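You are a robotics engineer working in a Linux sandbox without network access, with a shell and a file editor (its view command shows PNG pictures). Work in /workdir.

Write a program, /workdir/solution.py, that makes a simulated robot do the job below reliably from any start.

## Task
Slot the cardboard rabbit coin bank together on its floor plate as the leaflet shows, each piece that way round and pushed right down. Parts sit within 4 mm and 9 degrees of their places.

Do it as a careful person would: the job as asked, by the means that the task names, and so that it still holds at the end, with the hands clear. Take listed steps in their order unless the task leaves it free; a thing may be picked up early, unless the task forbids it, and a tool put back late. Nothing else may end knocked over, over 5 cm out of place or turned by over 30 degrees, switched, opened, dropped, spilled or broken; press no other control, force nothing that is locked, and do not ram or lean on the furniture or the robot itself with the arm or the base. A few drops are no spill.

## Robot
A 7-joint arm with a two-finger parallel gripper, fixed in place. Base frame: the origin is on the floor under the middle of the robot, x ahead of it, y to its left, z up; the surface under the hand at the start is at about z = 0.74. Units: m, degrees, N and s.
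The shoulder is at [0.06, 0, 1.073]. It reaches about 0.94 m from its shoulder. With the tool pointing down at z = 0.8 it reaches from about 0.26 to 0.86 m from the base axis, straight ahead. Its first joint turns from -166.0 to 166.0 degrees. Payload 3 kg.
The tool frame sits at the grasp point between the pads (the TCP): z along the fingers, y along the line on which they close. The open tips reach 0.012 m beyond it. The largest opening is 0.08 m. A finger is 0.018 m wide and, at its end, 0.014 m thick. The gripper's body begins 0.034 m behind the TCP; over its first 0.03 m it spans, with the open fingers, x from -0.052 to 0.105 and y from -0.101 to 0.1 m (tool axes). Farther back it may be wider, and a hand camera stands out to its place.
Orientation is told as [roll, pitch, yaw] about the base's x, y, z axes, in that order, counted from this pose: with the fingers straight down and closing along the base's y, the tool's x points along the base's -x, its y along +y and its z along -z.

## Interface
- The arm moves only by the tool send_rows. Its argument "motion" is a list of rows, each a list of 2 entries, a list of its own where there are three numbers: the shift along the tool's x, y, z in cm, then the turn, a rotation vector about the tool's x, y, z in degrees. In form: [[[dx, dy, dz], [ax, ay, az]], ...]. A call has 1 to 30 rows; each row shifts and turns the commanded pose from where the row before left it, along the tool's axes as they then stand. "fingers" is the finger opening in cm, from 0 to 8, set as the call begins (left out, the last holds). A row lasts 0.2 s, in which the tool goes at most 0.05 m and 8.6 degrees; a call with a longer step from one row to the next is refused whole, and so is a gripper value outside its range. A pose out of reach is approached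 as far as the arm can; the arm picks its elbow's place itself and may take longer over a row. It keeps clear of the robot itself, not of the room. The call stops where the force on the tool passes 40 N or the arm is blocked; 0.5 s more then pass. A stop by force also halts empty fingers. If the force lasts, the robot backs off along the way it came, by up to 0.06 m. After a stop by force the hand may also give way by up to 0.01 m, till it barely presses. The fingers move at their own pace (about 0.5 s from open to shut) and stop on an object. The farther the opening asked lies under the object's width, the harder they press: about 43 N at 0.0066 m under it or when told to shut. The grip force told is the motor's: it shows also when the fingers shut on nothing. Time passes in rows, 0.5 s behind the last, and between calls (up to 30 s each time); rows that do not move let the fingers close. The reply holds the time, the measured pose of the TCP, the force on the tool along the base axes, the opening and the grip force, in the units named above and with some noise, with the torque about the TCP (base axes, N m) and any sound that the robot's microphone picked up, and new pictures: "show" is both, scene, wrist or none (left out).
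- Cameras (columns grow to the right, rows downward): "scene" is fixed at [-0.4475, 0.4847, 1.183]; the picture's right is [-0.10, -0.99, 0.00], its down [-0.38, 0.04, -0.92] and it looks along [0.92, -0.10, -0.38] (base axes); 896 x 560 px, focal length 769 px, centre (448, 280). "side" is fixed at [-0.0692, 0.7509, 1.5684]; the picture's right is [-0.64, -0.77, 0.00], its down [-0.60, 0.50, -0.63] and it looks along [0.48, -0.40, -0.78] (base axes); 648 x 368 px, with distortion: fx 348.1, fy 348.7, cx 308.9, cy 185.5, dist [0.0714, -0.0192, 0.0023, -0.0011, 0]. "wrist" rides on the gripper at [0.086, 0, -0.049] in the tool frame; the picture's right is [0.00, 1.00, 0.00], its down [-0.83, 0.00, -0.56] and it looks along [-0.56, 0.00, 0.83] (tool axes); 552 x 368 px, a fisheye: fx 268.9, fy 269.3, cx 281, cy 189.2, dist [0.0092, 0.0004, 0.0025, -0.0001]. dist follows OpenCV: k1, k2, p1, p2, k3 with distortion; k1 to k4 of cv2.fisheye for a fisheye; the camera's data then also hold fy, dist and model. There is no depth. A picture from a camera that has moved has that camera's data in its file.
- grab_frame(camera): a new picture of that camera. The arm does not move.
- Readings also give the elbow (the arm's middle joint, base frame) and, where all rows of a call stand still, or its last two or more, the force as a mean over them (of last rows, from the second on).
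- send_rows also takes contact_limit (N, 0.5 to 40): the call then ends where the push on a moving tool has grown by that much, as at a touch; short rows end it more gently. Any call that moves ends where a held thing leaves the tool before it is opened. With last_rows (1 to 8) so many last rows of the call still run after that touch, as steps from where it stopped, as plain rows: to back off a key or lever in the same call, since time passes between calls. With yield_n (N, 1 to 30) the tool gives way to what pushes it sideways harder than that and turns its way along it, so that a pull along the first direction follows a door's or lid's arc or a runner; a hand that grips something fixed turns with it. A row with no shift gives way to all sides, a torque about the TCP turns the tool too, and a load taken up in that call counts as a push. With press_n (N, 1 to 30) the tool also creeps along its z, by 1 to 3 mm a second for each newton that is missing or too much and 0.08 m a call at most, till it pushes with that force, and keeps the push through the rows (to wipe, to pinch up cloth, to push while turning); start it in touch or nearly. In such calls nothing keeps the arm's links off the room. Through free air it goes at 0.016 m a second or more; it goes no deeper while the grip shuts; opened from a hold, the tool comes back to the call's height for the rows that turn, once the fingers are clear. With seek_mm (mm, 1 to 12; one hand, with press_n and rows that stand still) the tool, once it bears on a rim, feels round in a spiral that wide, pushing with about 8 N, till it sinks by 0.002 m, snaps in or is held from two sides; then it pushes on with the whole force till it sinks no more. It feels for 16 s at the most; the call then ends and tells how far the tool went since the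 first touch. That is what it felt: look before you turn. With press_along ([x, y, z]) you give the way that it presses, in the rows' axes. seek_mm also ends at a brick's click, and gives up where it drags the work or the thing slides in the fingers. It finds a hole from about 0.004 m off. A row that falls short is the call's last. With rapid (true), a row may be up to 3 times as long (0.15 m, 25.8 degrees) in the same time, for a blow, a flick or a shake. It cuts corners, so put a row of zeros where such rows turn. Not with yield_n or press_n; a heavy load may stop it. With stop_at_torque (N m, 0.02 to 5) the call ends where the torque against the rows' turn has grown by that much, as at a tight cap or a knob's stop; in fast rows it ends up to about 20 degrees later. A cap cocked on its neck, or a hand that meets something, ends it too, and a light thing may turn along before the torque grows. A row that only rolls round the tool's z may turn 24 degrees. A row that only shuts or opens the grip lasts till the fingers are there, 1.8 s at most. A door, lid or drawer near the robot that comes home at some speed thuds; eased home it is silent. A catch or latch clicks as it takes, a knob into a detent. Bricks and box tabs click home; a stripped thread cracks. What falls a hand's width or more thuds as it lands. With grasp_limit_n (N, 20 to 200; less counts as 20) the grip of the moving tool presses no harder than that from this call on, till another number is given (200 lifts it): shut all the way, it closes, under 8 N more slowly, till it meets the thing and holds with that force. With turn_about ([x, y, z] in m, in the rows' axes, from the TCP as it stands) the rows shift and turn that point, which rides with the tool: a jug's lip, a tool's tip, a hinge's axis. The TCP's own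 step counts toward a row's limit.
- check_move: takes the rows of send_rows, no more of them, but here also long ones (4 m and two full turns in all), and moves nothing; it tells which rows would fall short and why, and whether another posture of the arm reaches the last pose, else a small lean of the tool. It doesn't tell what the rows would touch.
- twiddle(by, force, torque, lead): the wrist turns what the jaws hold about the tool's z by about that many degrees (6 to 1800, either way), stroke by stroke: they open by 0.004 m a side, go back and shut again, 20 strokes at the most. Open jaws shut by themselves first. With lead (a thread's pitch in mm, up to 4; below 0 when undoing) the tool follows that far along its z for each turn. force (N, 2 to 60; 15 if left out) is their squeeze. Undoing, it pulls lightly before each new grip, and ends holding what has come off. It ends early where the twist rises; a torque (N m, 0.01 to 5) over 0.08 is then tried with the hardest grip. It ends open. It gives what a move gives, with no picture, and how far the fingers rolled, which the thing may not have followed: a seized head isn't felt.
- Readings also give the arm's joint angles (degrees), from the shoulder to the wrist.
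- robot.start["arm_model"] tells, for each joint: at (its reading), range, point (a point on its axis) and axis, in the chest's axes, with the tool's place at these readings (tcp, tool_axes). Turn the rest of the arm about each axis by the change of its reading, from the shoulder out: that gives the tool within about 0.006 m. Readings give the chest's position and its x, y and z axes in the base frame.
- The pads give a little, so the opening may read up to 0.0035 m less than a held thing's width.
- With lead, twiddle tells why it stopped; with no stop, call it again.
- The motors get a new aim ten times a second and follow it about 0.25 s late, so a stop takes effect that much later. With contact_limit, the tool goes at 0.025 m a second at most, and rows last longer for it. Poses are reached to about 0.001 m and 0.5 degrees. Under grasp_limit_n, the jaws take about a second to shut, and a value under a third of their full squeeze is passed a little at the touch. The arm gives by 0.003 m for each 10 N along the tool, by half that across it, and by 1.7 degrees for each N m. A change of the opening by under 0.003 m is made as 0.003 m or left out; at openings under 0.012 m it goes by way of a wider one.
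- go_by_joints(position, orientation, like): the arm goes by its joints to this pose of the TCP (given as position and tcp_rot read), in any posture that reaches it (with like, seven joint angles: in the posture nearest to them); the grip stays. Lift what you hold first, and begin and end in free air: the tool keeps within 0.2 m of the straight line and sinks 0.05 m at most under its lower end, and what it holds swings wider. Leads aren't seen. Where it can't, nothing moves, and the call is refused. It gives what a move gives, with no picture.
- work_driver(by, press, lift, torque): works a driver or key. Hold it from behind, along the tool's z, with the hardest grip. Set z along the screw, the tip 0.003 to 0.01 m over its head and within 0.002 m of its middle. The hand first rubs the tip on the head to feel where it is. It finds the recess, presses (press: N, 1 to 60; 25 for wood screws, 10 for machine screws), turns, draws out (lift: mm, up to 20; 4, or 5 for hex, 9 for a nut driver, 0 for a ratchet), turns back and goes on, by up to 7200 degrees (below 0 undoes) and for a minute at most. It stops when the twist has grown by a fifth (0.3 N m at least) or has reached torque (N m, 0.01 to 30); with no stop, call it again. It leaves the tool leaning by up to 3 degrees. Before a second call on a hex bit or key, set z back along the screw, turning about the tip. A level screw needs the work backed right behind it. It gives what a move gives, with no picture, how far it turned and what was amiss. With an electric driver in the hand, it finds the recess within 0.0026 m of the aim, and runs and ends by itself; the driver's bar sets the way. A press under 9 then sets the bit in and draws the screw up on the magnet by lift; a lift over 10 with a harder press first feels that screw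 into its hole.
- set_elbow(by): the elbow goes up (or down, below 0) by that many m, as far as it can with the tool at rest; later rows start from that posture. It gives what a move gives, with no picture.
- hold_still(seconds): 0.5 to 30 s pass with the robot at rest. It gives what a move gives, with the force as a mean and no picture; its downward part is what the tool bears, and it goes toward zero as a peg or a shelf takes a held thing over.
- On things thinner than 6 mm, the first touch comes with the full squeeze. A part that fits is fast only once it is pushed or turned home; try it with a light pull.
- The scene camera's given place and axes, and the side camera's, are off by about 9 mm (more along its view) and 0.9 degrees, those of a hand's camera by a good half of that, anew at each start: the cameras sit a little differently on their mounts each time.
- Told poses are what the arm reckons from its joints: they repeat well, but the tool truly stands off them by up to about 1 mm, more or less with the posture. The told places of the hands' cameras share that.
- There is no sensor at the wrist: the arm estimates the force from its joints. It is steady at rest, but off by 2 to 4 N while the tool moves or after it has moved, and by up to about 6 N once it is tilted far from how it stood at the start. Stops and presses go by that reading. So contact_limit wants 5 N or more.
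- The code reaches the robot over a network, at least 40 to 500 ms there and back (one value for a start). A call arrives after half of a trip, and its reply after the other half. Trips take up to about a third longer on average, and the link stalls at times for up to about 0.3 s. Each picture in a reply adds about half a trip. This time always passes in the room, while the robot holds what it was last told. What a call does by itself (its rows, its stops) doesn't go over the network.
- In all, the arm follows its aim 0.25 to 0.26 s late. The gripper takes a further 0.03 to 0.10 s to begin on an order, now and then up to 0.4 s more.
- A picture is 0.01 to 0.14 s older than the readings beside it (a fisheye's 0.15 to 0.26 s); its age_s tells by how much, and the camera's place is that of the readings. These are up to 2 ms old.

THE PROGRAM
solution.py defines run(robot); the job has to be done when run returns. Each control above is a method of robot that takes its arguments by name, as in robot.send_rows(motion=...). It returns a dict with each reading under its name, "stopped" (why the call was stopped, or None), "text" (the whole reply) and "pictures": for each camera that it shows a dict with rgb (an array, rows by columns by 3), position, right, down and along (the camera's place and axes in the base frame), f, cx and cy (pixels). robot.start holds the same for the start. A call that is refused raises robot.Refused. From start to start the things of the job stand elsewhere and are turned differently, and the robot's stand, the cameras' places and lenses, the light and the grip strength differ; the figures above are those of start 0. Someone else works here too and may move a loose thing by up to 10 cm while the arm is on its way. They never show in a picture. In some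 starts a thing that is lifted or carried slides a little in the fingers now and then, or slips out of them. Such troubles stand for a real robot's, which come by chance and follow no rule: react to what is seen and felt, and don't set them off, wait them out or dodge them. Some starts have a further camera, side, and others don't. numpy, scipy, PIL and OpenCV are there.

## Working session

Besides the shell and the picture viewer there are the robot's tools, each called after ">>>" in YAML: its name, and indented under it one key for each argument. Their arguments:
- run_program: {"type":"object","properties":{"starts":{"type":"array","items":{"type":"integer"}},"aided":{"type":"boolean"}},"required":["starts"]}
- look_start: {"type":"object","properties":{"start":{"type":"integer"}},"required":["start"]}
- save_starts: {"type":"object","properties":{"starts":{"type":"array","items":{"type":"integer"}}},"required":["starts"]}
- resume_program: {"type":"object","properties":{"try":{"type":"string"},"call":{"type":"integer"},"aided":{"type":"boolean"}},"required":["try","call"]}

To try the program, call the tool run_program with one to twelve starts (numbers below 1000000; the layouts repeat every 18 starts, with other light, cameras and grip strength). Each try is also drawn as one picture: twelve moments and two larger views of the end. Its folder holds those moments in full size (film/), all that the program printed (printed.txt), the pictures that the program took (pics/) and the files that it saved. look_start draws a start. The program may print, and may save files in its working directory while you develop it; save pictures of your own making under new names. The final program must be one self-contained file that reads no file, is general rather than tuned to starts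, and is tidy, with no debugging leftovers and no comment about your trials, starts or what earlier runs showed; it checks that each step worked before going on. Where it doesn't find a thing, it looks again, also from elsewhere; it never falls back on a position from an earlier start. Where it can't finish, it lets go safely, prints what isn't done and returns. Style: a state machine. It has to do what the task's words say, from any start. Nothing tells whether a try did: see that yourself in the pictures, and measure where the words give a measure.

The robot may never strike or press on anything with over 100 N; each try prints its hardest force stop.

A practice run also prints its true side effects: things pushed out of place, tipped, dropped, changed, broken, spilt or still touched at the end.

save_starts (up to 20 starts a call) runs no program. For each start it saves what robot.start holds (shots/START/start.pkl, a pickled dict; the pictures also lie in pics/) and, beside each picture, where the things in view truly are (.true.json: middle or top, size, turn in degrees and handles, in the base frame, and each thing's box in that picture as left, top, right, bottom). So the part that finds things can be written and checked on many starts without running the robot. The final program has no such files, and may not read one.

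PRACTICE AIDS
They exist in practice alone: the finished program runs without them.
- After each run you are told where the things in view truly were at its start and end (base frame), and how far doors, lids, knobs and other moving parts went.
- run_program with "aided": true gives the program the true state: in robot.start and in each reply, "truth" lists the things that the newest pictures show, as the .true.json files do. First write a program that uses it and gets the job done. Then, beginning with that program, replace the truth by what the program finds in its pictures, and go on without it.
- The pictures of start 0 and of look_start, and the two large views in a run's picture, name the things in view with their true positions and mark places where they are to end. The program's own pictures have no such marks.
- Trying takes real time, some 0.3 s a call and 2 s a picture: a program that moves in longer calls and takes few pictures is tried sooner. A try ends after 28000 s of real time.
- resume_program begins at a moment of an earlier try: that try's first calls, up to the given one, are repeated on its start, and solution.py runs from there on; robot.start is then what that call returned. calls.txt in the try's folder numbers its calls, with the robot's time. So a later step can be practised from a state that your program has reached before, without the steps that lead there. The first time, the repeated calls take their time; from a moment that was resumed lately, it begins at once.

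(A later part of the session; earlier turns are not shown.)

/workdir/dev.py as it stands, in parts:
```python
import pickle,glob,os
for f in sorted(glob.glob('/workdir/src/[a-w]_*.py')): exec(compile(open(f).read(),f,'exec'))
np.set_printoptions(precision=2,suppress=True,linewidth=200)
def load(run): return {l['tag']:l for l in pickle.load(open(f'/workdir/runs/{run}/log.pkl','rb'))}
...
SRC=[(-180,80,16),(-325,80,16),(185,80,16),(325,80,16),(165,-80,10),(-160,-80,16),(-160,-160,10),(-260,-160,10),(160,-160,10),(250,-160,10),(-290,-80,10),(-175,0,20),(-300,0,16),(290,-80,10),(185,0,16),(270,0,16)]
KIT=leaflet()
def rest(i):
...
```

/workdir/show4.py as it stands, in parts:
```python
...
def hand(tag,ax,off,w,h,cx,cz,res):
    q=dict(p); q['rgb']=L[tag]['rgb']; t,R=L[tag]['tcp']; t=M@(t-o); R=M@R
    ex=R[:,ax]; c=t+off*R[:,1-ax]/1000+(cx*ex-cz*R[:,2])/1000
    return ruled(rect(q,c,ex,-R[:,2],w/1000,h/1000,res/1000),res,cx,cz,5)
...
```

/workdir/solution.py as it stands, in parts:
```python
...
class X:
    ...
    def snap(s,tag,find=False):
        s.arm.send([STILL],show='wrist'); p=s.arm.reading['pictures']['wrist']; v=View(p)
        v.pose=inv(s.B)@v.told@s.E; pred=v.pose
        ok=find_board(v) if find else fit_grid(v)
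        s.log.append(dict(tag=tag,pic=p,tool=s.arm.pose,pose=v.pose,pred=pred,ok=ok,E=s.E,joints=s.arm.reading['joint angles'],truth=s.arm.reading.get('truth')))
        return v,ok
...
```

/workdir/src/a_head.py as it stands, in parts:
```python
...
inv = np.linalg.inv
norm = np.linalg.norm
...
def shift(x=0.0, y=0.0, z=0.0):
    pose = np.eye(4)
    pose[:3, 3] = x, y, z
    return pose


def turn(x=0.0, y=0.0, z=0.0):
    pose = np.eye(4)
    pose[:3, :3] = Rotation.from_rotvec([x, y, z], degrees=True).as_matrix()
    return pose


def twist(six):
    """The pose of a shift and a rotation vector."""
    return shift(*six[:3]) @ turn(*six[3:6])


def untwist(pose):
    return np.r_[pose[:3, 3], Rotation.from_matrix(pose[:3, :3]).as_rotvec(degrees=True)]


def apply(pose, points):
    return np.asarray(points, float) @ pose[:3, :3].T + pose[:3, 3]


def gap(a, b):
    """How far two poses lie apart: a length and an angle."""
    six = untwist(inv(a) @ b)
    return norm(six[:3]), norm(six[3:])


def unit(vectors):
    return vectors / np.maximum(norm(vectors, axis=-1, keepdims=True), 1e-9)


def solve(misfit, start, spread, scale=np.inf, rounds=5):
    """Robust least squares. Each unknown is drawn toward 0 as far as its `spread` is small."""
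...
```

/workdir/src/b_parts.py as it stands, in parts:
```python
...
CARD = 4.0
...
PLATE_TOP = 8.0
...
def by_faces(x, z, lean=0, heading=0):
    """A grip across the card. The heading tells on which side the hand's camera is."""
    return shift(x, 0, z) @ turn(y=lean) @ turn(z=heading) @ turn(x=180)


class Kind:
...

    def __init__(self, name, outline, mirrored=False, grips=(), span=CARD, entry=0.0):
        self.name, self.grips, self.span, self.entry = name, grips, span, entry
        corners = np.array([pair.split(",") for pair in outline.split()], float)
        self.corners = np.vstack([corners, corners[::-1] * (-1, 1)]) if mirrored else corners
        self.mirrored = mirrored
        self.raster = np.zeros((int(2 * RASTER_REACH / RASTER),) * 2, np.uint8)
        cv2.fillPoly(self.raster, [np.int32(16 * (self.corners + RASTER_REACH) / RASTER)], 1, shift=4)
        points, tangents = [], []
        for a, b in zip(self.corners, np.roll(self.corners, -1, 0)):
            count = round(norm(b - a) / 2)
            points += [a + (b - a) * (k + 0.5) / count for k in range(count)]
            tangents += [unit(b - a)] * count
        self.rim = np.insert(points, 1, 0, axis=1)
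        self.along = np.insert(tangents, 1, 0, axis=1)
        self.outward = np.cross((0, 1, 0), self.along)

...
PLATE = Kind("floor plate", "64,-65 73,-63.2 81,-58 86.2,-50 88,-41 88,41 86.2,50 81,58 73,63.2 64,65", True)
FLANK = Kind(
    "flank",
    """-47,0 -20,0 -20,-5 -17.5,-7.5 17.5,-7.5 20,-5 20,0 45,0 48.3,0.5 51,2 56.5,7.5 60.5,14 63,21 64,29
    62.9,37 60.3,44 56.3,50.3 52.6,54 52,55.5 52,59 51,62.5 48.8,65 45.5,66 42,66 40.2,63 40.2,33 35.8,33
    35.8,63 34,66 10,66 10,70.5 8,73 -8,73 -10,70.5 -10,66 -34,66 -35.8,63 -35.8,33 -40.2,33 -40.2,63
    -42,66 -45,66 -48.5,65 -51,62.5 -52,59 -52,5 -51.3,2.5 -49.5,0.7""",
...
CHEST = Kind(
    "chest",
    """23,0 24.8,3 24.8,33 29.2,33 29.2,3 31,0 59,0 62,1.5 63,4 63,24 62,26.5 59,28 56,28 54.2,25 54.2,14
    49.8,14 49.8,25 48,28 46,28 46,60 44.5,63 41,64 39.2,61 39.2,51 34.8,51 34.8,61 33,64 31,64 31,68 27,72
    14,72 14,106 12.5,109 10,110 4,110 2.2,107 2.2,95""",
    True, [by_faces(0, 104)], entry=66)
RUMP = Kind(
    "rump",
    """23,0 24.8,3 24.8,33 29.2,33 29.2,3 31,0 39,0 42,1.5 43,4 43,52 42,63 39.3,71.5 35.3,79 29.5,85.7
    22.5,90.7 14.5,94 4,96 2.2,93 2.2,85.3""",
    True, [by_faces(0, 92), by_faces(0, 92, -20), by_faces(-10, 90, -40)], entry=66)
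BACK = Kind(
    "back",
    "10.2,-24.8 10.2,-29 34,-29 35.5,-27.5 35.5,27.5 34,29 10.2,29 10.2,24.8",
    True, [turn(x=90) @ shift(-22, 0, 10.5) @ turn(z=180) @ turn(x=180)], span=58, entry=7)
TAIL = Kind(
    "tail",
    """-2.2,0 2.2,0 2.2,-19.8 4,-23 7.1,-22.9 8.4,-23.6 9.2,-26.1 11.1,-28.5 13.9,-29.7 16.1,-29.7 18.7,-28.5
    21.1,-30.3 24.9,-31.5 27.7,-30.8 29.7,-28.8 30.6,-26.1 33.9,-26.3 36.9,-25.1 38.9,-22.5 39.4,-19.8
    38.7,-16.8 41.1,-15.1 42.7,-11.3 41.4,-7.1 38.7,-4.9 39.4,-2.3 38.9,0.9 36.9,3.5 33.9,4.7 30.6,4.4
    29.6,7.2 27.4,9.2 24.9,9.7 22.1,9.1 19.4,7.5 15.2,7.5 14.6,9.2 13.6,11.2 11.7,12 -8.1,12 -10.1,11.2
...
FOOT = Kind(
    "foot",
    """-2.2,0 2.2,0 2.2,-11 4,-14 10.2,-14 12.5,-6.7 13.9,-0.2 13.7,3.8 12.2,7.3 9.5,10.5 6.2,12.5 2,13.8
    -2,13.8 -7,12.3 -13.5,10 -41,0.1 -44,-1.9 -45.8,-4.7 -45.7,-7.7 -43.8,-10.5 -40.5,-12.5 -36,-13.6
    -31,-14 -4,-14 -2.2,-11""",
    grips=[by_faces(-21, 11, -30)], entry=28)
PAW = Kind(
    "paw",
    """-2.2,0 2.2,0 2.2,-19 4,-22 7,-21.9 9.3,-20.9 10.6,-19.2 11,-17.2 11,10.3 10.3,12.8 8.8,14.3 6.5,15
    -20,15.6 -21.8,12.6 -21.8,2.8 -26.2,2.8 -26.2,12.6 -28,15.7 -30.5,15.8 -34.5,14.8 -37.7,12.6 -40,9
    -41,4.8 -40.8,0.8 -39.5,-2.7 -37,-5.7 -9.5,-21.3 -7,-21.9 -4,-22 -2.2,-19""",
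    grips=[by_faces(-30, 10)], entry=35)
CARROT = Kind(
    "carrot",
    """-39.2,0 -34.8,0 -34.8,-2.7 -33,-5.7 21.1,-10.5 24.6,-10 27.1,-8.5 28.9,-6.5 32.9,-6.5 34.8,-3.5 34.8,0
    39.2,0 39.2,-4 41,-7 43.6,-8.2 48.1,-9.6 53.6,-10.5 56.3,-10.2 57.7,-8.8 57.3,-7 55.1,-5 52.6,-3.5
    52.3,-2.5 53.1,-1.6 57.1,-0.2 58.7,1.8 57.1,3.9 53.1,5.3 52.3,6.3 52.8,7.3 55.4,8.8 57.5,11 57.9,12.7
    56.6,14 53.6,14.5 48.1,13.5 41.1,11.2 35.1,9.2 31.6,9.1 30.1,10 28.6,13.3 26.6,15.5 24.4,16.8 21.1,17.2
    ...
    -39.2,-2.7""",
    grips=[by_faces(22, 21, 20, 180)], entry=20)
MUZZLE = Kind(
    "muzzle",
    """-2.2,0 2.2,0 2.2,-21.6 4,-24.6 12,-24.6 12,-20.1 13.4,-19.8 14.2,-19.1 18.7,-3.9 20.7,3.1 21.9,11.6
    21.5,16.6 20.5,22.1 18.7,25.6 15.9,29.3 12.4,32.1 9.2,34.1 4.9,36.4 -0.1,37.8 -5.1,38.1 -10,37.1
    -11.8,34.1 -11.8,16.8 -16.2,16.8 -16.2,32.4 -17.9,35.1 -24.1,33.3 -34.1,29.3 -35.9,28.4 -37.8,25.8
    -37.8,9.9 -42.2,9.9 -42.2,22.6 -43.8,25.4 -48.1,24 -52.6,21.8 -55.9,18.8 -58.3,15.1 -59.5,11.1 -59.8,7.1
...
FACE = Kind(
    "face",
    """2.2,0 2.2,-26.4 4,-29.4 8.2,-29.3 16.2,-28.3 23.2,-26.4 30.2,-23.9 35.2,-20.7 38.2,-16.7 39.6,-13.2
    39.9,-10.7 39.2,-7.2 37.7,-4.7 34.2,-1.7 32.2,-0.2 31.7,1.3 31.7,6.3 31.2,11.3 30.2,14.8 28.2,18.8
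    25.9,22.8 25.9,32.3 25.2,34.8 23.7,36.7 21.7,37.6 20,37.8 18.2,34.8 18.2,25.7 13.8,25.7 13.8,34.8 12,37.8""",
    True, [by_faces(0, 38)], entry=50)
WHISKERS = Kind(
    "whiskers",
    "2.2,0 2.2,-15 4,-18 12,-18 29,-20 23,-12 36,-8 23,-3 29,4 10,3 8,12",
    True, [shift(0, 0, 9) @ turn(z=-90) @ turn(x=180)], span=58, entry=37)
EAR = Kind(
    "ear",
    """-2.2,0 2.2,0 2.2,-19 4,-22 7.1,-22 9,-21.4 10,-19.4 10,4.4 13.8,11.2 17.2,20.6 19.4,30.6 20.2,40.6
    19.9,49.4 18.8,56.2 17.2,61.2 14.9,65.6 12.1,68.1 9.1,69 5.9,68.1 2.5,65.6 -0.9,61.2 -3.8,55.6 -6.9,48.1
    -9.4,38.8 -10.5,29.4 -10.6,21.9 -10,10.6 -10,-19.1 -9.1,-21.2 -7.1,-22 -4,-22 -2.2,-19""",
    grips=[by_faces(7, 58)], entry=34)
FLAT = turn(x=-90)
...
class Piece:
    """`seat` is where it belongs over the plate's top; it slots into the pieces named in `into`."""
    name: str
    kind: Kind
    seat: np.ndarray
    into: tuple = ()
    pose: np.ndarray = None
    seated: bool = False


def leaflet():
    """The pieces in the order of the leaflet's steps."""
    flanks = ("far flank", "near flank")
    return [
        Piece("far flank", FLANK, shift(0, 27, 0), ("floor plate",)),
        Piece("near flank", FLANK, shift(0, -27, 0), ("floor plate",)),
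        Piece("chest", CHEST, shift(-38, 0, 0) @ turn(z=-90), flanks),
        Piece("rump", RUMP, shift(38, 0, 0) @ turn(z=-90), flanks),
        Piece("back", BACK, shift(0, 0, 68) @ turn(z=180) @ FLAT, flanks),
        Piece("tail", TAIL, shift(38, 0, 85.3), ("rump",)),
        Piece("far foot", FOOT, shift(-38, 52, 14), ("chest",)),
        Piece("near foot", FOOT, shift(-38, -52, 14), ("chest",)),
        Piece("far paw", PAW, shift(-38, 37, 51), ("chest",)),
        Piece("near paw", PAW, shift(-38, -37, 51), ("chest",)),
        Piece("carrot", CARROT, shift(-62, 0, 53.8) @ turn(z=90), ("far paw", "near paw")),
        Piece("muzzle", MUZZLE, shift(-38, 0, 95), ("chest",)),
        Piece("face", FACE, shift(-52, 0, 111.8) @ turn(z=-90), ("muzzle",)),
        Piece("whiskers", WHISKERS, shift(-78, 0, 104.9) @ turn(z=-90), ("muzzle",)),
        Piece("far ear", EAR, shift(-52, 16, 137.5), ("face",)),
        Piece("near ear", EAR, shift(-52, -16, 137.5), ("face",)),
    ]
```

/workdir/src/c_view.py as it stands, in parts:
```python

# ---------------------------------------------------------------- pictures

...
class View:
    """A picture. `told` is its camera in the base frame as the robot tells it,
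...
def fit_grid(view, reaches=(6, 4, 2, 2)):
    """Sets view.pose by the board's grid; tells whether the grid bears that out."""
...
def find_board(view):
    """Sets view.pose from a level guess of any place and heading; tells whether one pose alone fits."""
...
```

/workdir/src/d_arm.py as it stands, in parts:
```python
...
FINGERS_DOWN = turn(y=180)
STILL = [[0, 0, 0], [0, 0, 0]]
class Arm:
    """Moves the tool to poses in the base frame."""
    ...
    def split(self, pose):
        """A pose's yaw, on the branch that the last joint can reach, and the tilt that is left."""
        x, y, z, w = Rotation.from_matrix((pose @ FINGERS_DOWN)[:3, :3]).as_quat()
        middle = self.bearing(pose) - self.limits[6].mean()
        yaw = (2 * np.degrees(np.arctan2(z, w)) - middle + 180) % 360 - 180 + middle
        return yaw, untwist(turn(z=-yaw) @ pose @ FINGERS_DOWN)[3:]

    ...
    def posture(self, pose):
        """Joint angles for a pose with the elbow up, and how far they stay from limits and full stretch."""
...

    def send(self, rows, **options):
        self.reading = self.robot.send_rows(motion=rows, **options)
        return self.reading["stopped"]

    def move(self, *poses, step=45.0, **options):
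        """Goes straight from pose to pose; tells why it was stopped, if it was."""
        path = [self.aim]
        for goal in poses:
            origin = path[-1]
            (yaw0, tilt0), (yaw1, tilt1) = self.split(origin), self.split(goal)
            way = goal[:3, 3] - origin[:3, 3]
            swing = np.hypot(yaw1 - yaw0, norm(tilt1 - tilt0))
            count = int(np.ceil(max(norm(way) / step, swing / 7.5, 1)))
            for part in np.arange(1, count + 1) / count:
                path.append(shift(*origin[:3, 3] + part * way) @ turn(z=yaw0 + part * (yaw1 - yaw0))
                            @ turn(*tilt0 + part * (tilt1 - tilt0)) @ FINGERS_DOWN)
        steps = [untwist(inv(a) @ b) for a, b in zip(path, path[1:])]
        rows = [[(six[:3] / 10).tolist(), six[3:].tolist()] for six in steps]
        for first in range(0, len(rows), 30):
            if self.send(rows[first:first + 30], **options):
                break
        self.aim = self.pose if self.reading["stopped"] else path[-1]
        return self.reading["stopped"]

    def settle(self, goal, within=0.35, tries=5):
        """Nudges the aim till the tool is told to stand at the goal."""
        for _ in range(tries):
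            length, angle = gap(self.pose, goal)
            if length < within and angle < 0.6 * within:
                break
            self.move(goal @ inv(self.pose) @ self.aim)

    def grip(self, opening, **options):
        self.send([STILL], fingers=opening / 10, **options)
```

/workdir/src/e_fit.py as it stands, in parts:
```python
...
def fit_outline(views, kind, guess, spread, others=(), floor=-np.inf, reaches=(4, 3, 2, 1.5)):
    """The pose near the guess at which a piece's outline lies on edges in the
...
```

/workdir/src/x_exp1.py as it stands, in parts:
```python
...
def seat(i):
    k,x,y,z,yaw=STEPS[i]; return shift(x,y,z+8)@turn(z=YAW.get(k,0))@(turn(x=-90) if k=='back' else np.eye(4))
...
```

```bash
cd /workdir && python - <<'EOF'
s=open('src/d_arm.py').read()
a=s.index('    def send(')
s=s[:a]+'''    def send(self, rows, **options):
        self.reading = self.robot.send_rows(motion=rows, **options)
        return self.reading["stopped"]

    def move(self, *legs, **options):
        """Goes straight from pose to pose, each leg given as (pose, mm a row); tells why it was stopped, if it was."""
        path = [self.aim]
        for goal, step in legs:
            origin = path[-1]
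            (yaw0, tilt0), (yaw1, tilt1) = self.split(origin), self.split(goal)
            way = goal[:3, 3] - origin[:3, 3]
            swing = np.hypot(yaw1 - yaw0, norm(tilt1 - tilt0))
            count = int(np.ceil(max(norm(way) / step, swing / 7.5) - 1e-3))
            for part in np.arange(1, count + 1) / max(count, 1):
                path.append(shift(*origin[:3, 3] + part * way) @ turn(z=yaw0 + part * (yaw1 - yaw0))
                            @ turn(*tilt0 + part * (tilt1 - tilt0)) @ FINGERS_DOWN)
        steps = [untwist(inv(a) @ b) for a, b in zip(path, path[1:])]
        rows = [[(six[:3] / 10).tolist(), six[3:].tolist()] for six in steps]
        show = options.pop("show", "none")
        if show != "none" or not rows:
            rows.append(STILL)
        for first in range(0, len(rows), 30):
            if self.send(rows[first:first + 30], show=show if first + 30 >= len(rows) else "none", **options):
                break
        length, angle = gap(self.pose, path[-1])
        pressing = "contact_limit" in options
        if self.reading["stopped"] or (not pressing and (length > 2.5 or angle > 1.5)):
            self.aim = self.pose
        else:
            self.aim = path[-1]
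        return self.reading["stopped"]

    def unwind(self):
        """Brings the elbow back up where it has wandered; needs free air round the hand."""
        joints = self.posture(self.aim)[0]
        orientation = Rotation.from_matrix((self.aim @ FINGERS_DOWN)[:3, :3]).as_euler("xyz", degrees=True)
        self.reading = self.robot.go_by_joints(position=(self.aim[:3, 3] / 1000).tolist(),
                                               orientation=orientation.tolist(), like=joints.tolist())
'''
open('src/d_arm.py','w').write(s)
s=open('src/b_parts.py').read()
s=s.replace('''"""`seat` is where it belongs over the plate's top; it slots into the pieces named in `into`."""''','''"""`seat` is where it belongs, `pose` where it was last seen; it slots into the pieces named in `into`."""''')
a=s.index('def leaflet')
s=s[:a]+'''def leaflet():
    """The floor plate and the pieces in the order of the leaflet's steps."""
    def at(x, y, z, yaw=0):
        return shift(x, y, PLATE_TOP + z) @ turn(z=yaw)

    flanks = ("far flank", "near flank")
    return [
        Piece("floor plate", PLATE, at(0, 0, -CARD / 2) @ FLAT, pose=at(0, 0, -CARD / 2) @ FLAT, seated=True),
        Piece("far flank", FLANK, at(0, 27, 0), ("floor plate",)),
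        Piece("near flank", FLANK, at(0, -27, 0), ("floor plate",)),
        Piece("chest", CHEST, at(-38, 0, 0, -90), flanks),
        Piece("rump", RUMP, at(38, 0, 0, -90), flanks),
        Piece("back", BACK, at(0, 0, 68, 180) @ FLAT, flanks),
        Piece("tail", TAIL, at(38, 0, 85.3), ("rump",)),
        Piece("far foot", FOOT, at(-38, 52, 14), ("chest",)),
        Piece("near foot", FOOT, at(-38, -52, 14), ("chest",)),
        Piece("far paw", PAW, at(-38, 37, 51), ("chest",)),
        Piece("near paw", PAW, at(-38, -37, 51), ("chest",)),
        Piece("carrot", CARROT, at(-62, 0, 53.8, 90), ("far paw", "near paw")),
        Piece("muzzle", MUZZLE, at(-38, 0, 95), ("chest",)),
        Piece("face", FACE, at(-52, 0, 111.8, -90), ("muzzle",)),
        Piece("whiskers", WHISKERS, at(-78, 0, 104.9, -90), ("muzzle",)),
        Piece("far ear", EAR, at(-52, 16, 137.5), ("face",)),
        Piece("near ear", EAR, at(-52, -16, 137.5), ("face",)),
    ]

'''
s=s.replace('''    def __init__(self, name, outline, mirrored=False, grips=(), span=CARD, entry=0.0):
        self.name, self.grips, self.span, self.entry = name, grips, span, entry''','''    def __init__(self, name, outline, mirrored=False, grips=(), span=CARD, entry=0.0, drop=0.0):
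        self.name, self.grips, self.span, self.entry, self.drop = name, grips, span, entry, drop''')
s=s.replace("grips=[by_faces(22, 21, 20, 180)], entry=20)","grips=[by_faces(22, 21, 20, 180)], entry=20, drop=5)")
open('src/b_parts.py','w').write(s)
s=open('dev.py').read().replace('KIT=leaflet()','KIT=leaflet()[1:]').replace("[a-w]_*.py","[a-r]_*.py")
open('dev.py','w').write(s)
EOF
cat > src/g_job.py <<'EOF'


# ---------------------------------------------------------------- the job

FAST, SLOW, CREEP = 45, 8, 3
BOARD_HEIGHT = 747
STANDING = (2, 0.3, 0.15, 0.3, 1, 0.3)
LYING = (2, 0.15, 2, 0.3, 3, 0.3)
SEATED = (0.3, 0.3, 0.3, 1, 1, 3)
PROBES = [(0, 0), (0, 0.7), (0, -0.7), (1.5, 0), (-1.5, 0), (0, 1.5), (0, -1.5),
          (1.5, 1.5), (-1.5, -1.5), (1.5, -1.5), (-1.5, 1.5)]


class Surprise(Exception):
    """Something did not go as planned; the job goes on in the state that deals with it."""


def upright(heading):
    return turn(z=heading) @ turn(x=180)


def raised(pose, height):
    return shift(z=max(height - pose[2, 3], 0)) @ pose


def middle(kind, pose):
    return apply(pose, (kind.rim.min(0) + kind.rim.max(0)) / 2)


class Job:
    """The state machine. Each state is a method that returns the next one."""

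    def __init__(self, robot):
        self.robot, self.arm = robot, Arm(robot)
        self.pieces = leaflet()
        self.camera = inv(self.arm.pose) @ View(robot.start["pictures"]["wrist"]).told
        self.mount = np.eye(4)
        self.board = None
        self.drawn = 0.0
        self.piece = self.grip = self.hold = None

    def run(self):
        state = self.locate
        while state:
            state = state()

    # ------------------------------------------------------------ moving and looking

    @property
    def here(self):
        return inv(self.board) @ self.arm.pose

    @property
    def aim(self):
        return inv(self.board) @ self.arm.aim

    def bodies(self, but=None):
        return [(piece.kind, piece.pose) for piece in self.pieces if piece.pose is not None and piece is not but]

    def room(self, pose):
        return self.arm.posture(self.board @ pose)[1]

    def go(self, *legs, **options):
        return self.arm.move(*[(self.board @ pose, step) for pose, step in legs], **options)

    def clear_height(self, goal):
        """How high the tool has to be to pass over all that stands near its way."""
        way = np.linspace(self.here[:2, 3], goal[:2, 3], 12)
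        top = 115 if any(piece.pose is None for piece in self.pieces) else 40
        for kind, pose in self.bodies(self.piece if self.hold is not None else None):
            rim = apply(pose, kind.rim)
            if norm(rim[::8, None, :2] - way, axis=2).min() < 140:
                top = max(top, rim[:, 2].max())
        hanging = 14
        if self.hold is not None:
            hanging = max(hanging, goal[2, 3] - apply(goal @ self.hold, self.piece.kind.rim)[:, 2].min())
        return top + hanging + 25

    def way_to(self, goal):
        height = self.clear_height(goal)
        return [(raised(self.aim, height), FAST), (raised(goal, height), FAST), (goal, FAST)]

    def picture(self):
        view = View(self.arm.reading["pictures"]["wrist"], self.arm.pose, self.arm.opening)
        view.pose = inv(self.board) @ view.told @ self.mount
        return view

    def look(self, *legs, **options):
        """Moves, takes a picture and sets the board's place by it."""
        stopped = self.go(*legs, show="wrist", **options)
        view = self.picture()
        if stopped or not fit_grid(view):
            raise Surprise(stopped or "the board is not where it was")
        self.board = view.told @ self.mount @ inv(view.pose)
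        return view

    def eye(self, place, heading, target=None):
        """The tool's pose with the camera at a place; with a target, leaned halfway toward it."""
        pose = upright(heading)
        if target is not None:
            axis = np.cross((pose @ self.camera)[:3, 2], unit(np.subtract(target, place)))
            pose = turn(*np.degrees(axis) * 0.8) @ pose
        return shift(*place - (pose @ self.camera @ self.mount)[:3, 3]) @ pose

    def reachable(self, poses):
        return max(poses, key=lambda pose: min(self.room(pose), 8))

    # ------------------------------------------------------------ finding the board and the kit

    def locate(self):
        view = View(self.robot.start["pictures"]["wrist"])
        view.pose = shift(z=-BOARD_HEIGHT) @ view.told
        if not find_board(view):
            raise Surprise("no board")
        self.board = view.told @ inv(view.pose)
        return self.calibrate

    def overview(self, place, heading, target=None):
        self.go(*self.way_to(self.eye(place, heading, target)), show="wrist")
        view = self.picture()
        return view if find_board(view) else None

    def calibrate(self):
        views = [self.overview(*eye) for eye in (
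            ((-40, -170, 270), -150, None), ((0, -140, 300), -90, (0, -130, 0)),
            ((0, -230, 260), -90, (0, 40, 0)), ((40, -170, 270), -30, None))]
        views = [view for view in views if view]

        def misfit(x):
            return np.concatenate([
                untwist(inv(self.board @ twist(x[6:]) @ view.pose) @ view.told @ twist(x[:6])) * (1, 1, 1, 5, 5, 5)
                for view in views])

        x = solve(misfit, np.zeros(12), 100)
        self.mount, self.board = twist(x[:6]), self.board @ twist(x[6:])
        return self.draw_nearer

    def slide_board(self, by):
        spot = shift(0, -120, 12) @ upright(-90)
        self.look(*self.way_to(shift(z=20) @ spot), fingers=8)
        self.go((shift(z=-3) @ spot, CREEP), contact_limit=8)
        self.arm.send([STILL] * 8, press_n=22)
        self.arm.aim = self.arm.pose
        self.go((shift(y=by) @ self.aim, CREEP), press_n=22)
        self.arm.aim = self.arm.pose
        self.go((shift(z=30) @ self.aim, SLOW))
        before = self.board
        view = self.overview((0, -200, 280), -90, (0, -60, 0))
        self.board = view.told @ self.mount @ inv(view.pose)
        self.drawn -= (inv(before) @ self.board)[1, 3]

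    def draw_nearer(self):
        too_far = -apply(inv(self.board), self.arm.points[1])[1] - 645
        if too_far > 5:
            self.slide_board(-min(too_far, 45))
        return self.survey

    def survey(self):
        eyes = [[((70 * side, -40, 280), heading, (230 * side, -60, 20))] for side, heading in ()]
        for side, heading in ((-1, 0), (1, 180)):
            far = [((170 * side, y, 230), heading, (240 * side, -90, 20)) for y in (70, 40, 10, -20)]
            near = [((240 * side, y, 240), -90, (240 * side, -20, 20)) for y in (-220, -190)]
            eyes += [far, near] if side < 0 else [near, far]
        views = [self.look(*self.way_to(self.reachable([self.eye(*eye) for eye in options]))) for options in eyes[::-1]]
        self.find_pieces(views)
        return self.choose

    # ------------------------------------------------------------ one piece

    def choose(self):
        self.piece = next((piece for piece in self.pieces if not piece.seated), None)
        if self.piece is None:
            return self.push_back
        if abs(self.arm.reading["joint angles"][2]) > 40:
            self.go((raised(self.aim, self.clear_height(self.aim) + 50), FAST))
            self.arm.unwind()
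        piece = self.piece
        self.grip = max(piece.kind.grips, key=lambda grip: min(
            self.room(shift(z=60) @ piece.pose @ grip), self.room(piece.pose @ grip), self.room(piece.seat @ grip), 8))
        return self.inspect

    def inspect(self):
        piece = self.piece
        toward = (piece.pose @ self.grip)[:3, 0]
        heading = np.degrees(np.arctan2(toward[1], toward[0]))
        centre = middle(piece.kind, piece.pose)
        if piece.kind.span > CARD:
            places = [centre + apply(turn(z=heading), (130, 0, 140))]
        else:
            places = [centre + apply(turn(z=heading), (60, 0, 140)) + (0, -np.sign(centre[1] + 40) * 130, 0)]
        eye = self.eye(places[0], heading)
        view = self.look(*self.way_to(raised(eye, self.clear_height(eye))), fingers=self.wide / 10)
        lying = piece.kind is BACK
        pose, share = fit_outline([view], piece.kind, piece.pose, LYING if lying else STANDING,
                                  self.bodies(piece), 0 if lying else 14)
        self.note("inspect", piece.pose, pose, share)  #DBG
        if share < 0.35:
            raise Surprise("not where it was")
        piece.pose = pose
        return self.grasp

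    @property
    def wide(self):
        return self.piece.kind.span + 11.5

    def grasp(self):
        piece = self.piece
        self.look(*self.way_to(shift(z=25) @ piece.pose @ self.grip))
        if self.go((piece.pose @ self.grip, SLOW), contact_limit=10):
            raise Surprise("met something")
        self.gripped = self.look(fingers=0, grasp_limit_n=20 if piece.kind.span > CARD else 200)
        if not -3.6 < self.arm.opening - piece.kind.span < 1:
            raise Surprise("not in the fingers")
        off = untwist(inv(self.here) @ piece.pose @ self.grip)
        self.hold = twist(off * (1, 0, 1, 0, 1, 0)) @ inv(self.grip)
        return self.carry

    def place(self):
        """The piece's seat as the pieces that it slots into really stand."""
        piece, planned, real = self.piece, [], []
        for other in self.pieces:
            if other.name in piece.into:
                foot = apply(other.seat, apply(inv(other.seat), piece.seat[:3, 3]) * (1, 0, 1))
                joint = [foot, foot + (0, 0, piece.kind.entry)]
                planned += list(apply(inv(piece.seat), joint))
                real += list(apply(other.pose @ inv(other.seat), joint))
        six = solve(lambda six: (apply(piece.seat @ twist(six), planned) - real).ravel(), np.zeros(6), 20, rounds=2)
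        return piece.seat @ twist(six)

    def over_place(self, height, aside=(0, 0)):
        """The tool's pose that holds the piece on its way in, at a height over its place."""
        place = self.place()
        axes = (place @ inv(self.piece.seat))[:3, :3]
        aside = self.piece.seat[:3, :3] @ (aside[0], aside[1], 0) if self.piece.kind is not BACK else np.r_[aside, 0]
        return shift(*axes @ (aside + (0, 0, height))) @ place @ inv(self.hold)

    def carry(self):
        lifted = shift(z=25) @ self.aim
        goal = self.over_place(self.piece.kind.entry + 10)
        height = self.clear_height(goal)
        self.look((lifted, SLOW), (raised(lifted, height), FAST), (raised(goal, height), FAST), (goal, 25))
        if self.arm.opening < self.piece.kind.span - 3.6:
            raise Surprise("lost")
        return self.insert

    def insert(self):
        kind = self.piece.kind
        height, end = kind.entry, kind.drop or -2
        for aside in PROBES:
            self.go((self.over_place(height + 3, aside), SLOW))
            self.go((self.over_place(end, aside), CREEP), contact_limit=10)
            height = self.here[2, 3] - self.over_place(0)[2, 3]
            self.note("insert", self.over_place(0, aside), self.here, height)  #DBG
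            if height < kind.drop + 2.2:
                return self.release
            self.go((self.over_place(height + 3, aside), SLOW))
        raise Surprise("blocked")

    def release(self):
        piece = self.piece
        place = self.place()
        self.go((self.over_place(piece.kind.drop), SLOW))
        self.go(fingers=(piece.kind.span + (8 if piece.kind.span > CARD else 4.5)) / 10)
        self.hold, piece.pose = None, place
        self.go((shift(z=30) @ self.aim, SLOW))
        return self.verify

    def verify(self):
        piece = self.piece
        x, _, z = middle(piece.kind, piece.seat)
        views = []
        for side in (-1, 1) if self.next_x() > 0 else (1, -1):
            eye = self.eye(np.array([x + 100 * side, -150, z + 160]), -90)
            views.append(self.look(*self.way_to(raised(eye, self.clear_height(eye)))))
        piece.seated = True
        for other in self.pieces[1:]:
            if other.seated:
                pose, share = fit_outline(views, other.kind, other.pose, SEATED, self.bodies(other), PLATE_TOP + 1)
                self.note("verify " + other.name, other.seat, pose, share)  #DBG
                if share > 0.4 and other.kind in (PAW, MUZZLE, FACE):
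                    other.pose = pose
                elif other is piece:
                    other.pose = other.seat if other.kind in (FLANK, CHEST, RUMP) else pose
        return self.choose

    def next_x(self):
        waiting = [piece for piece in self.pieces if not piece.seated and piece is not self.piece]
        return waiting[0].pose[0, 3] if waiting else 0

    def push_back(self):
        if self.drawn:
            self.slide_board(self.drawn)
        self.go((raised(self.aim, 330), FAST))
        return None
EOF
cat > src/x_dev.py <<'EOF'

import pickle,sys
np.set_printoptions(precision=1,suppress=True,linewidth=200)
SRC=[(-180,80,16),(-325,80,16),(185,80,16),(325,80,16),(165,-80,10),(-160,-80,16),(-160,-160,10),(-260,-160,10),(160,-160,10),(250,-160,10),(-290,-80,10),(-175,0,20),(-300,0,16),(290,-80,10),(185,0,16),(270,0,16)]
def rest(k,i):
    u,v,h=SRC[i]
    if k is BACK: return shift(u,v,12)@turn(x=-90)
    if k is EAR: return shift(u-11.7,v,25)@turn(y=14.7)
    o=k.corners; return shift(u-(o[:,0].min()+o[:,0].max())/2,v,2-o[:,1].min())
class Dev(Job):
    def __init__(s,robot):
        super().__init__(robot); s.log=[]; s.lines=[]; s.state='start'; s.count={}
        send=s.arm.send
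        def logged(rows,**o):
            if s.state in('carry',) and o.get('show')=='wrist': o['show']='both'
            r=send(rows,**o); R=s.arm.reading
            s.say('   call',len(rows),o,'t',R['time_s'],'F',R['wrist_force'],'w',R['gripper_width'],R['grasp_force'],'j',R['joint angles'],('STOP '+r) if r else '', R['text'].split('time_s')[0][:200] if not r else '')
            return r
        s.arm.send=logged
    def say(s,*a): s.lines.append(' '.join(str(x) for x in a))
    def note(s,tag,a,b,q): s.say('  ',tag,untwist(inv(a)@b),round(float(q),2))
    def picture(s):
        v=super().picture(); R=s.arm.reading
        i=s.pieces.index(s.piece)-1 if s.piece else -1; key='%d %s'%(i,s.state); n=s.count[key]=s.count.get(key,-1)+1
        s.log.append(dict(tag=key+str(n),pic=R['pictures']['wrist'],scene=R['pictures'].get('scene'),tool=s.arm.pose,aim=s.arm.aim,opening=s.arm.opening,view=v,pred=v.pose,E=s.mount,joints=R['joint angles'],truth=R.get('truth'),hold=s.hold,grip=s.grip,time=R['time_s'],poses=[p.pose for p in s.pieces]))
        s.say('   pic',key+str(n),'off aim',untwist(inv(s.arm.aim)@s.arm.pose))
        return v
    def find_pieces(s,views):
        for i,p in enumerate(s.pieces[1:]):
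            if not p.seated: p.pose=rest(p.kind,i)
        for i,p in enumerate(s.pieces[1:]):
            if p.seated: continue
            ly=p.kind is BACK
            P,q=fit_outline(views,p.kind,p.pose,LYING if ly else STANDING,s.bodies(p),0 if ly else 14); s.note('survey '+p.name,p.pose,P,q); p.pose=P
    def relocate(s):
        view=s.overview((0,-200,330),-90,(0,-60,0)); new=view.told@s.mount@inv(view.pose); print('  board moved',untwist(inv(s.board)@new)); s.board=new
    def run(s):
        state=s.locate; fails=0
        while state:
            s.state=state.__name__; s.say('==',s.state,s.piece.name if s.piece else '')
            try: state=state()
            except Surprise as e:
                print('SURPRISE',s.state,s.piece.name if s.piece else '',str(e)[:100],'t',s.arm.reading['time_s'],'w',s.arm.opening); s.say('SURPRISE',e); fails+=1
                was=s.state; s.state='after'
                if fails>6 or s.piece is None: return
                held=s.hold is not None and s.arm.opening>s.piece.kind.span-3.6
                if not held: s.hold=None; s.go(fingers=s.wide/10)
                s.go((shift(z=s.piece.kind.entry+10)@s.aim,SLOW)); s.relocate()
                if held and was=='carry': 
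                    s.state='carry'; s.look(*s.way_to(s.over_place(s.piece.kind.entry+10))); state=s.insert; continue
                if held:
                    home=s.piece.pose@inv(s.hold); s.look(*s.way_to(shift(z=30)@home)); s.go((home,CREEP),contact_limit=10); print('  reholstered at',s.here[2,3]-home[2,3]); s.go(fingers=s.wide/10); s.hold=None; s.go((shift(z=30)@s.aim,SLOW))
                key=s.piece.name; s.count[key]=s.count.get(key,0)+1
                if was in('carry','verify') or s.count[key]>1:
                    for side in (-1,1): s.overview((200*side,-200,300),-90,(200*side,-40,0))
                    s.piece.seated=True; s.piece.pose=s.piece.seat
                    if s.piece.kind in (FLANK,CHEST): return
                state=s.choose
def run(robot):
    x=Dev(robot)
    try: x.run()
    finally:
        for l in x.log: l['pose']=l.pop('view').pose
        pickle.dump(x.log,open('log.pkl','wb')); open('log.txt','w').write('\n'.join(x.lines))
        print('E',untwist(x.mount),'drawn',round(x.drawn,1),'retries',sum(l.startswith('   insert') for l in x.lines)-sum(l.startswith('== insert') for l in x.lines))
EOF
cat > build_dev.sh <<'EOF'
cat src/a_head.py src/b_parts.py src/c_view.py src/d_arm.py src/e_fit.py src/f_find.py src/g_job.py src/x_dev.py > solution.py && python -c "import solution"
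EOF
sh build_dev.sh
cat > fake.py <<'EOF'
"""A kinematic stand-in for the robot: catches plain coding errors and reach problems."""
import pickle,numpy as np,sys
import solution as S
from scipy.spatial.transform import Rotation
class Fake:
    class Refused(Exception): pass
    def __init__(s,n):
        s.start=pickle.load(open(f'/workdir/shots/{n}/start.pkl','rb')); s.arm=S.Arm(s); s.pose=s.arm.pose; s.w=.08; s.t=0; s.cam=S.inv(s.pose)@S.View(s.start['pictures']['wrist']).told; s.worst={}
    def reply(s):
        c=s.pose@s.cam; p=dict(s.start['pictures']['wrist'],position=c[:3,3]/1000,right=c[:3,0],down=c[:3,1],along=c[:3,2])
        q,room=s.arm.posture(s.pose); job=s.job; key=(job.piece.name if job.piece else '',job.state)
        if room<8 or q[1]<0: s.worst[key]=(round(room),round(q[1]))
        return dict(s.start,position=(s.pose[:3,3]/1000).tolist(),tcp_rot=Rotation.from_matrix((s.pose@S.FINGERS_DOWN)[:3,:3]).as_euler('xyz',degrees=True).tolist(),gripper_width=s.w,time_s=s.t,pictures={'wrist':p},text='',stopped=None,**{'joint angles':q.tolist()})
    def send_rows(s,motion,fingers=None,**o):
        assert 1<=len(motion)<=30
        for d,a in motion:
            assert np.linalg.norm(d)<=5 and np.linalg.norm(a)<=8.6,(d,a); s.pose=s.pose@S.twist(np.r_[10*np.array(d),a]); s.t+=.2
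            if 'press_n' in o: s.job.true=S.shift(*s.pose[:3,:3]@(10*np.array(d)))@s.job.true
        if fingers is not None: assert 0<=fingers<=8; s.w=fingers/100 if fingers else (s.job.piece.kind.span-.5)/1000
        s.t+=.8; return s.reply()
    def go_by_joints(s,**o): return s.reply()
real=S.find_board
for n in map(int,sys.argv[1:]):
    r=Fake(n); j=r.job=S.Dev(r); j.true=None
    def find(v):
        if j.true is None: ok=real(v); j.true=v.told@S.inv(v.pose); S.fit_grid=find; return ok
        v.pose=S.inv(j.true)@v.told; return True
    grid=S.fit_grid; S.find_board=find; S.fit_outline=lambda v,k,g,*a,**kw:(g,1.0)
    j.run(); S.fit_grid=grid
    print(n,'t',round(r.t),'pics',len(j.log),'drawn',round(j.drawn),r.worst)
EOF
python fake.py 0 2 1 16 6 4 5 15
```

```text
0 t 443 pics 104 drawn 0 {('', 'calibrate'): (24, -13), ('', 'survey'): (25, -7), ('carrot', 'inspect'): (1, 31), ('muzzle', 'verify'): (34, -3), ('face', 'verify'): (35, -5), ('whiskers', 'verify'): (34, -4), ('far ear', 'inspect'): (24, -9), ('far ear', 'verify'): (38, -9), ('near ear', 'inspect'): (32, -10), ('near ear', 'verify'): (45, -3), ('', 'push_back'): (49, -6)}
2 t 444 pics 104 drawn 0 {('', 'calibrate'): (33, -4), ('carrot', 'inspect'): (8, 37)}
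1 t 443 pics 104 drawn 0 {('', 'calibrate'): (33, -2), ('carrot', 'inspect'): (5, 49)}
16 t 444 pics 104 drawn 0 {('', 'calibrate'): (35, -3), ('carrot', 'inspect'): (1, 54)}
6 t 444 pics 104 drawn 0 {('', 'calibrate'): (33, -1)}
4 t 473 pics 108 drawn 0 {('carrot', 'inspect'): (5, 49), ('', 'push_back'): (58, 0)}
5 t 474 pics 108 drawn 0 {('carrot', 'inspect'): (2, 56)}
15 t 473 pics 108 drawn 0 {('carrot', 'inspect'): (8, 45), ('', 'push_back'): (59, -1)}
```

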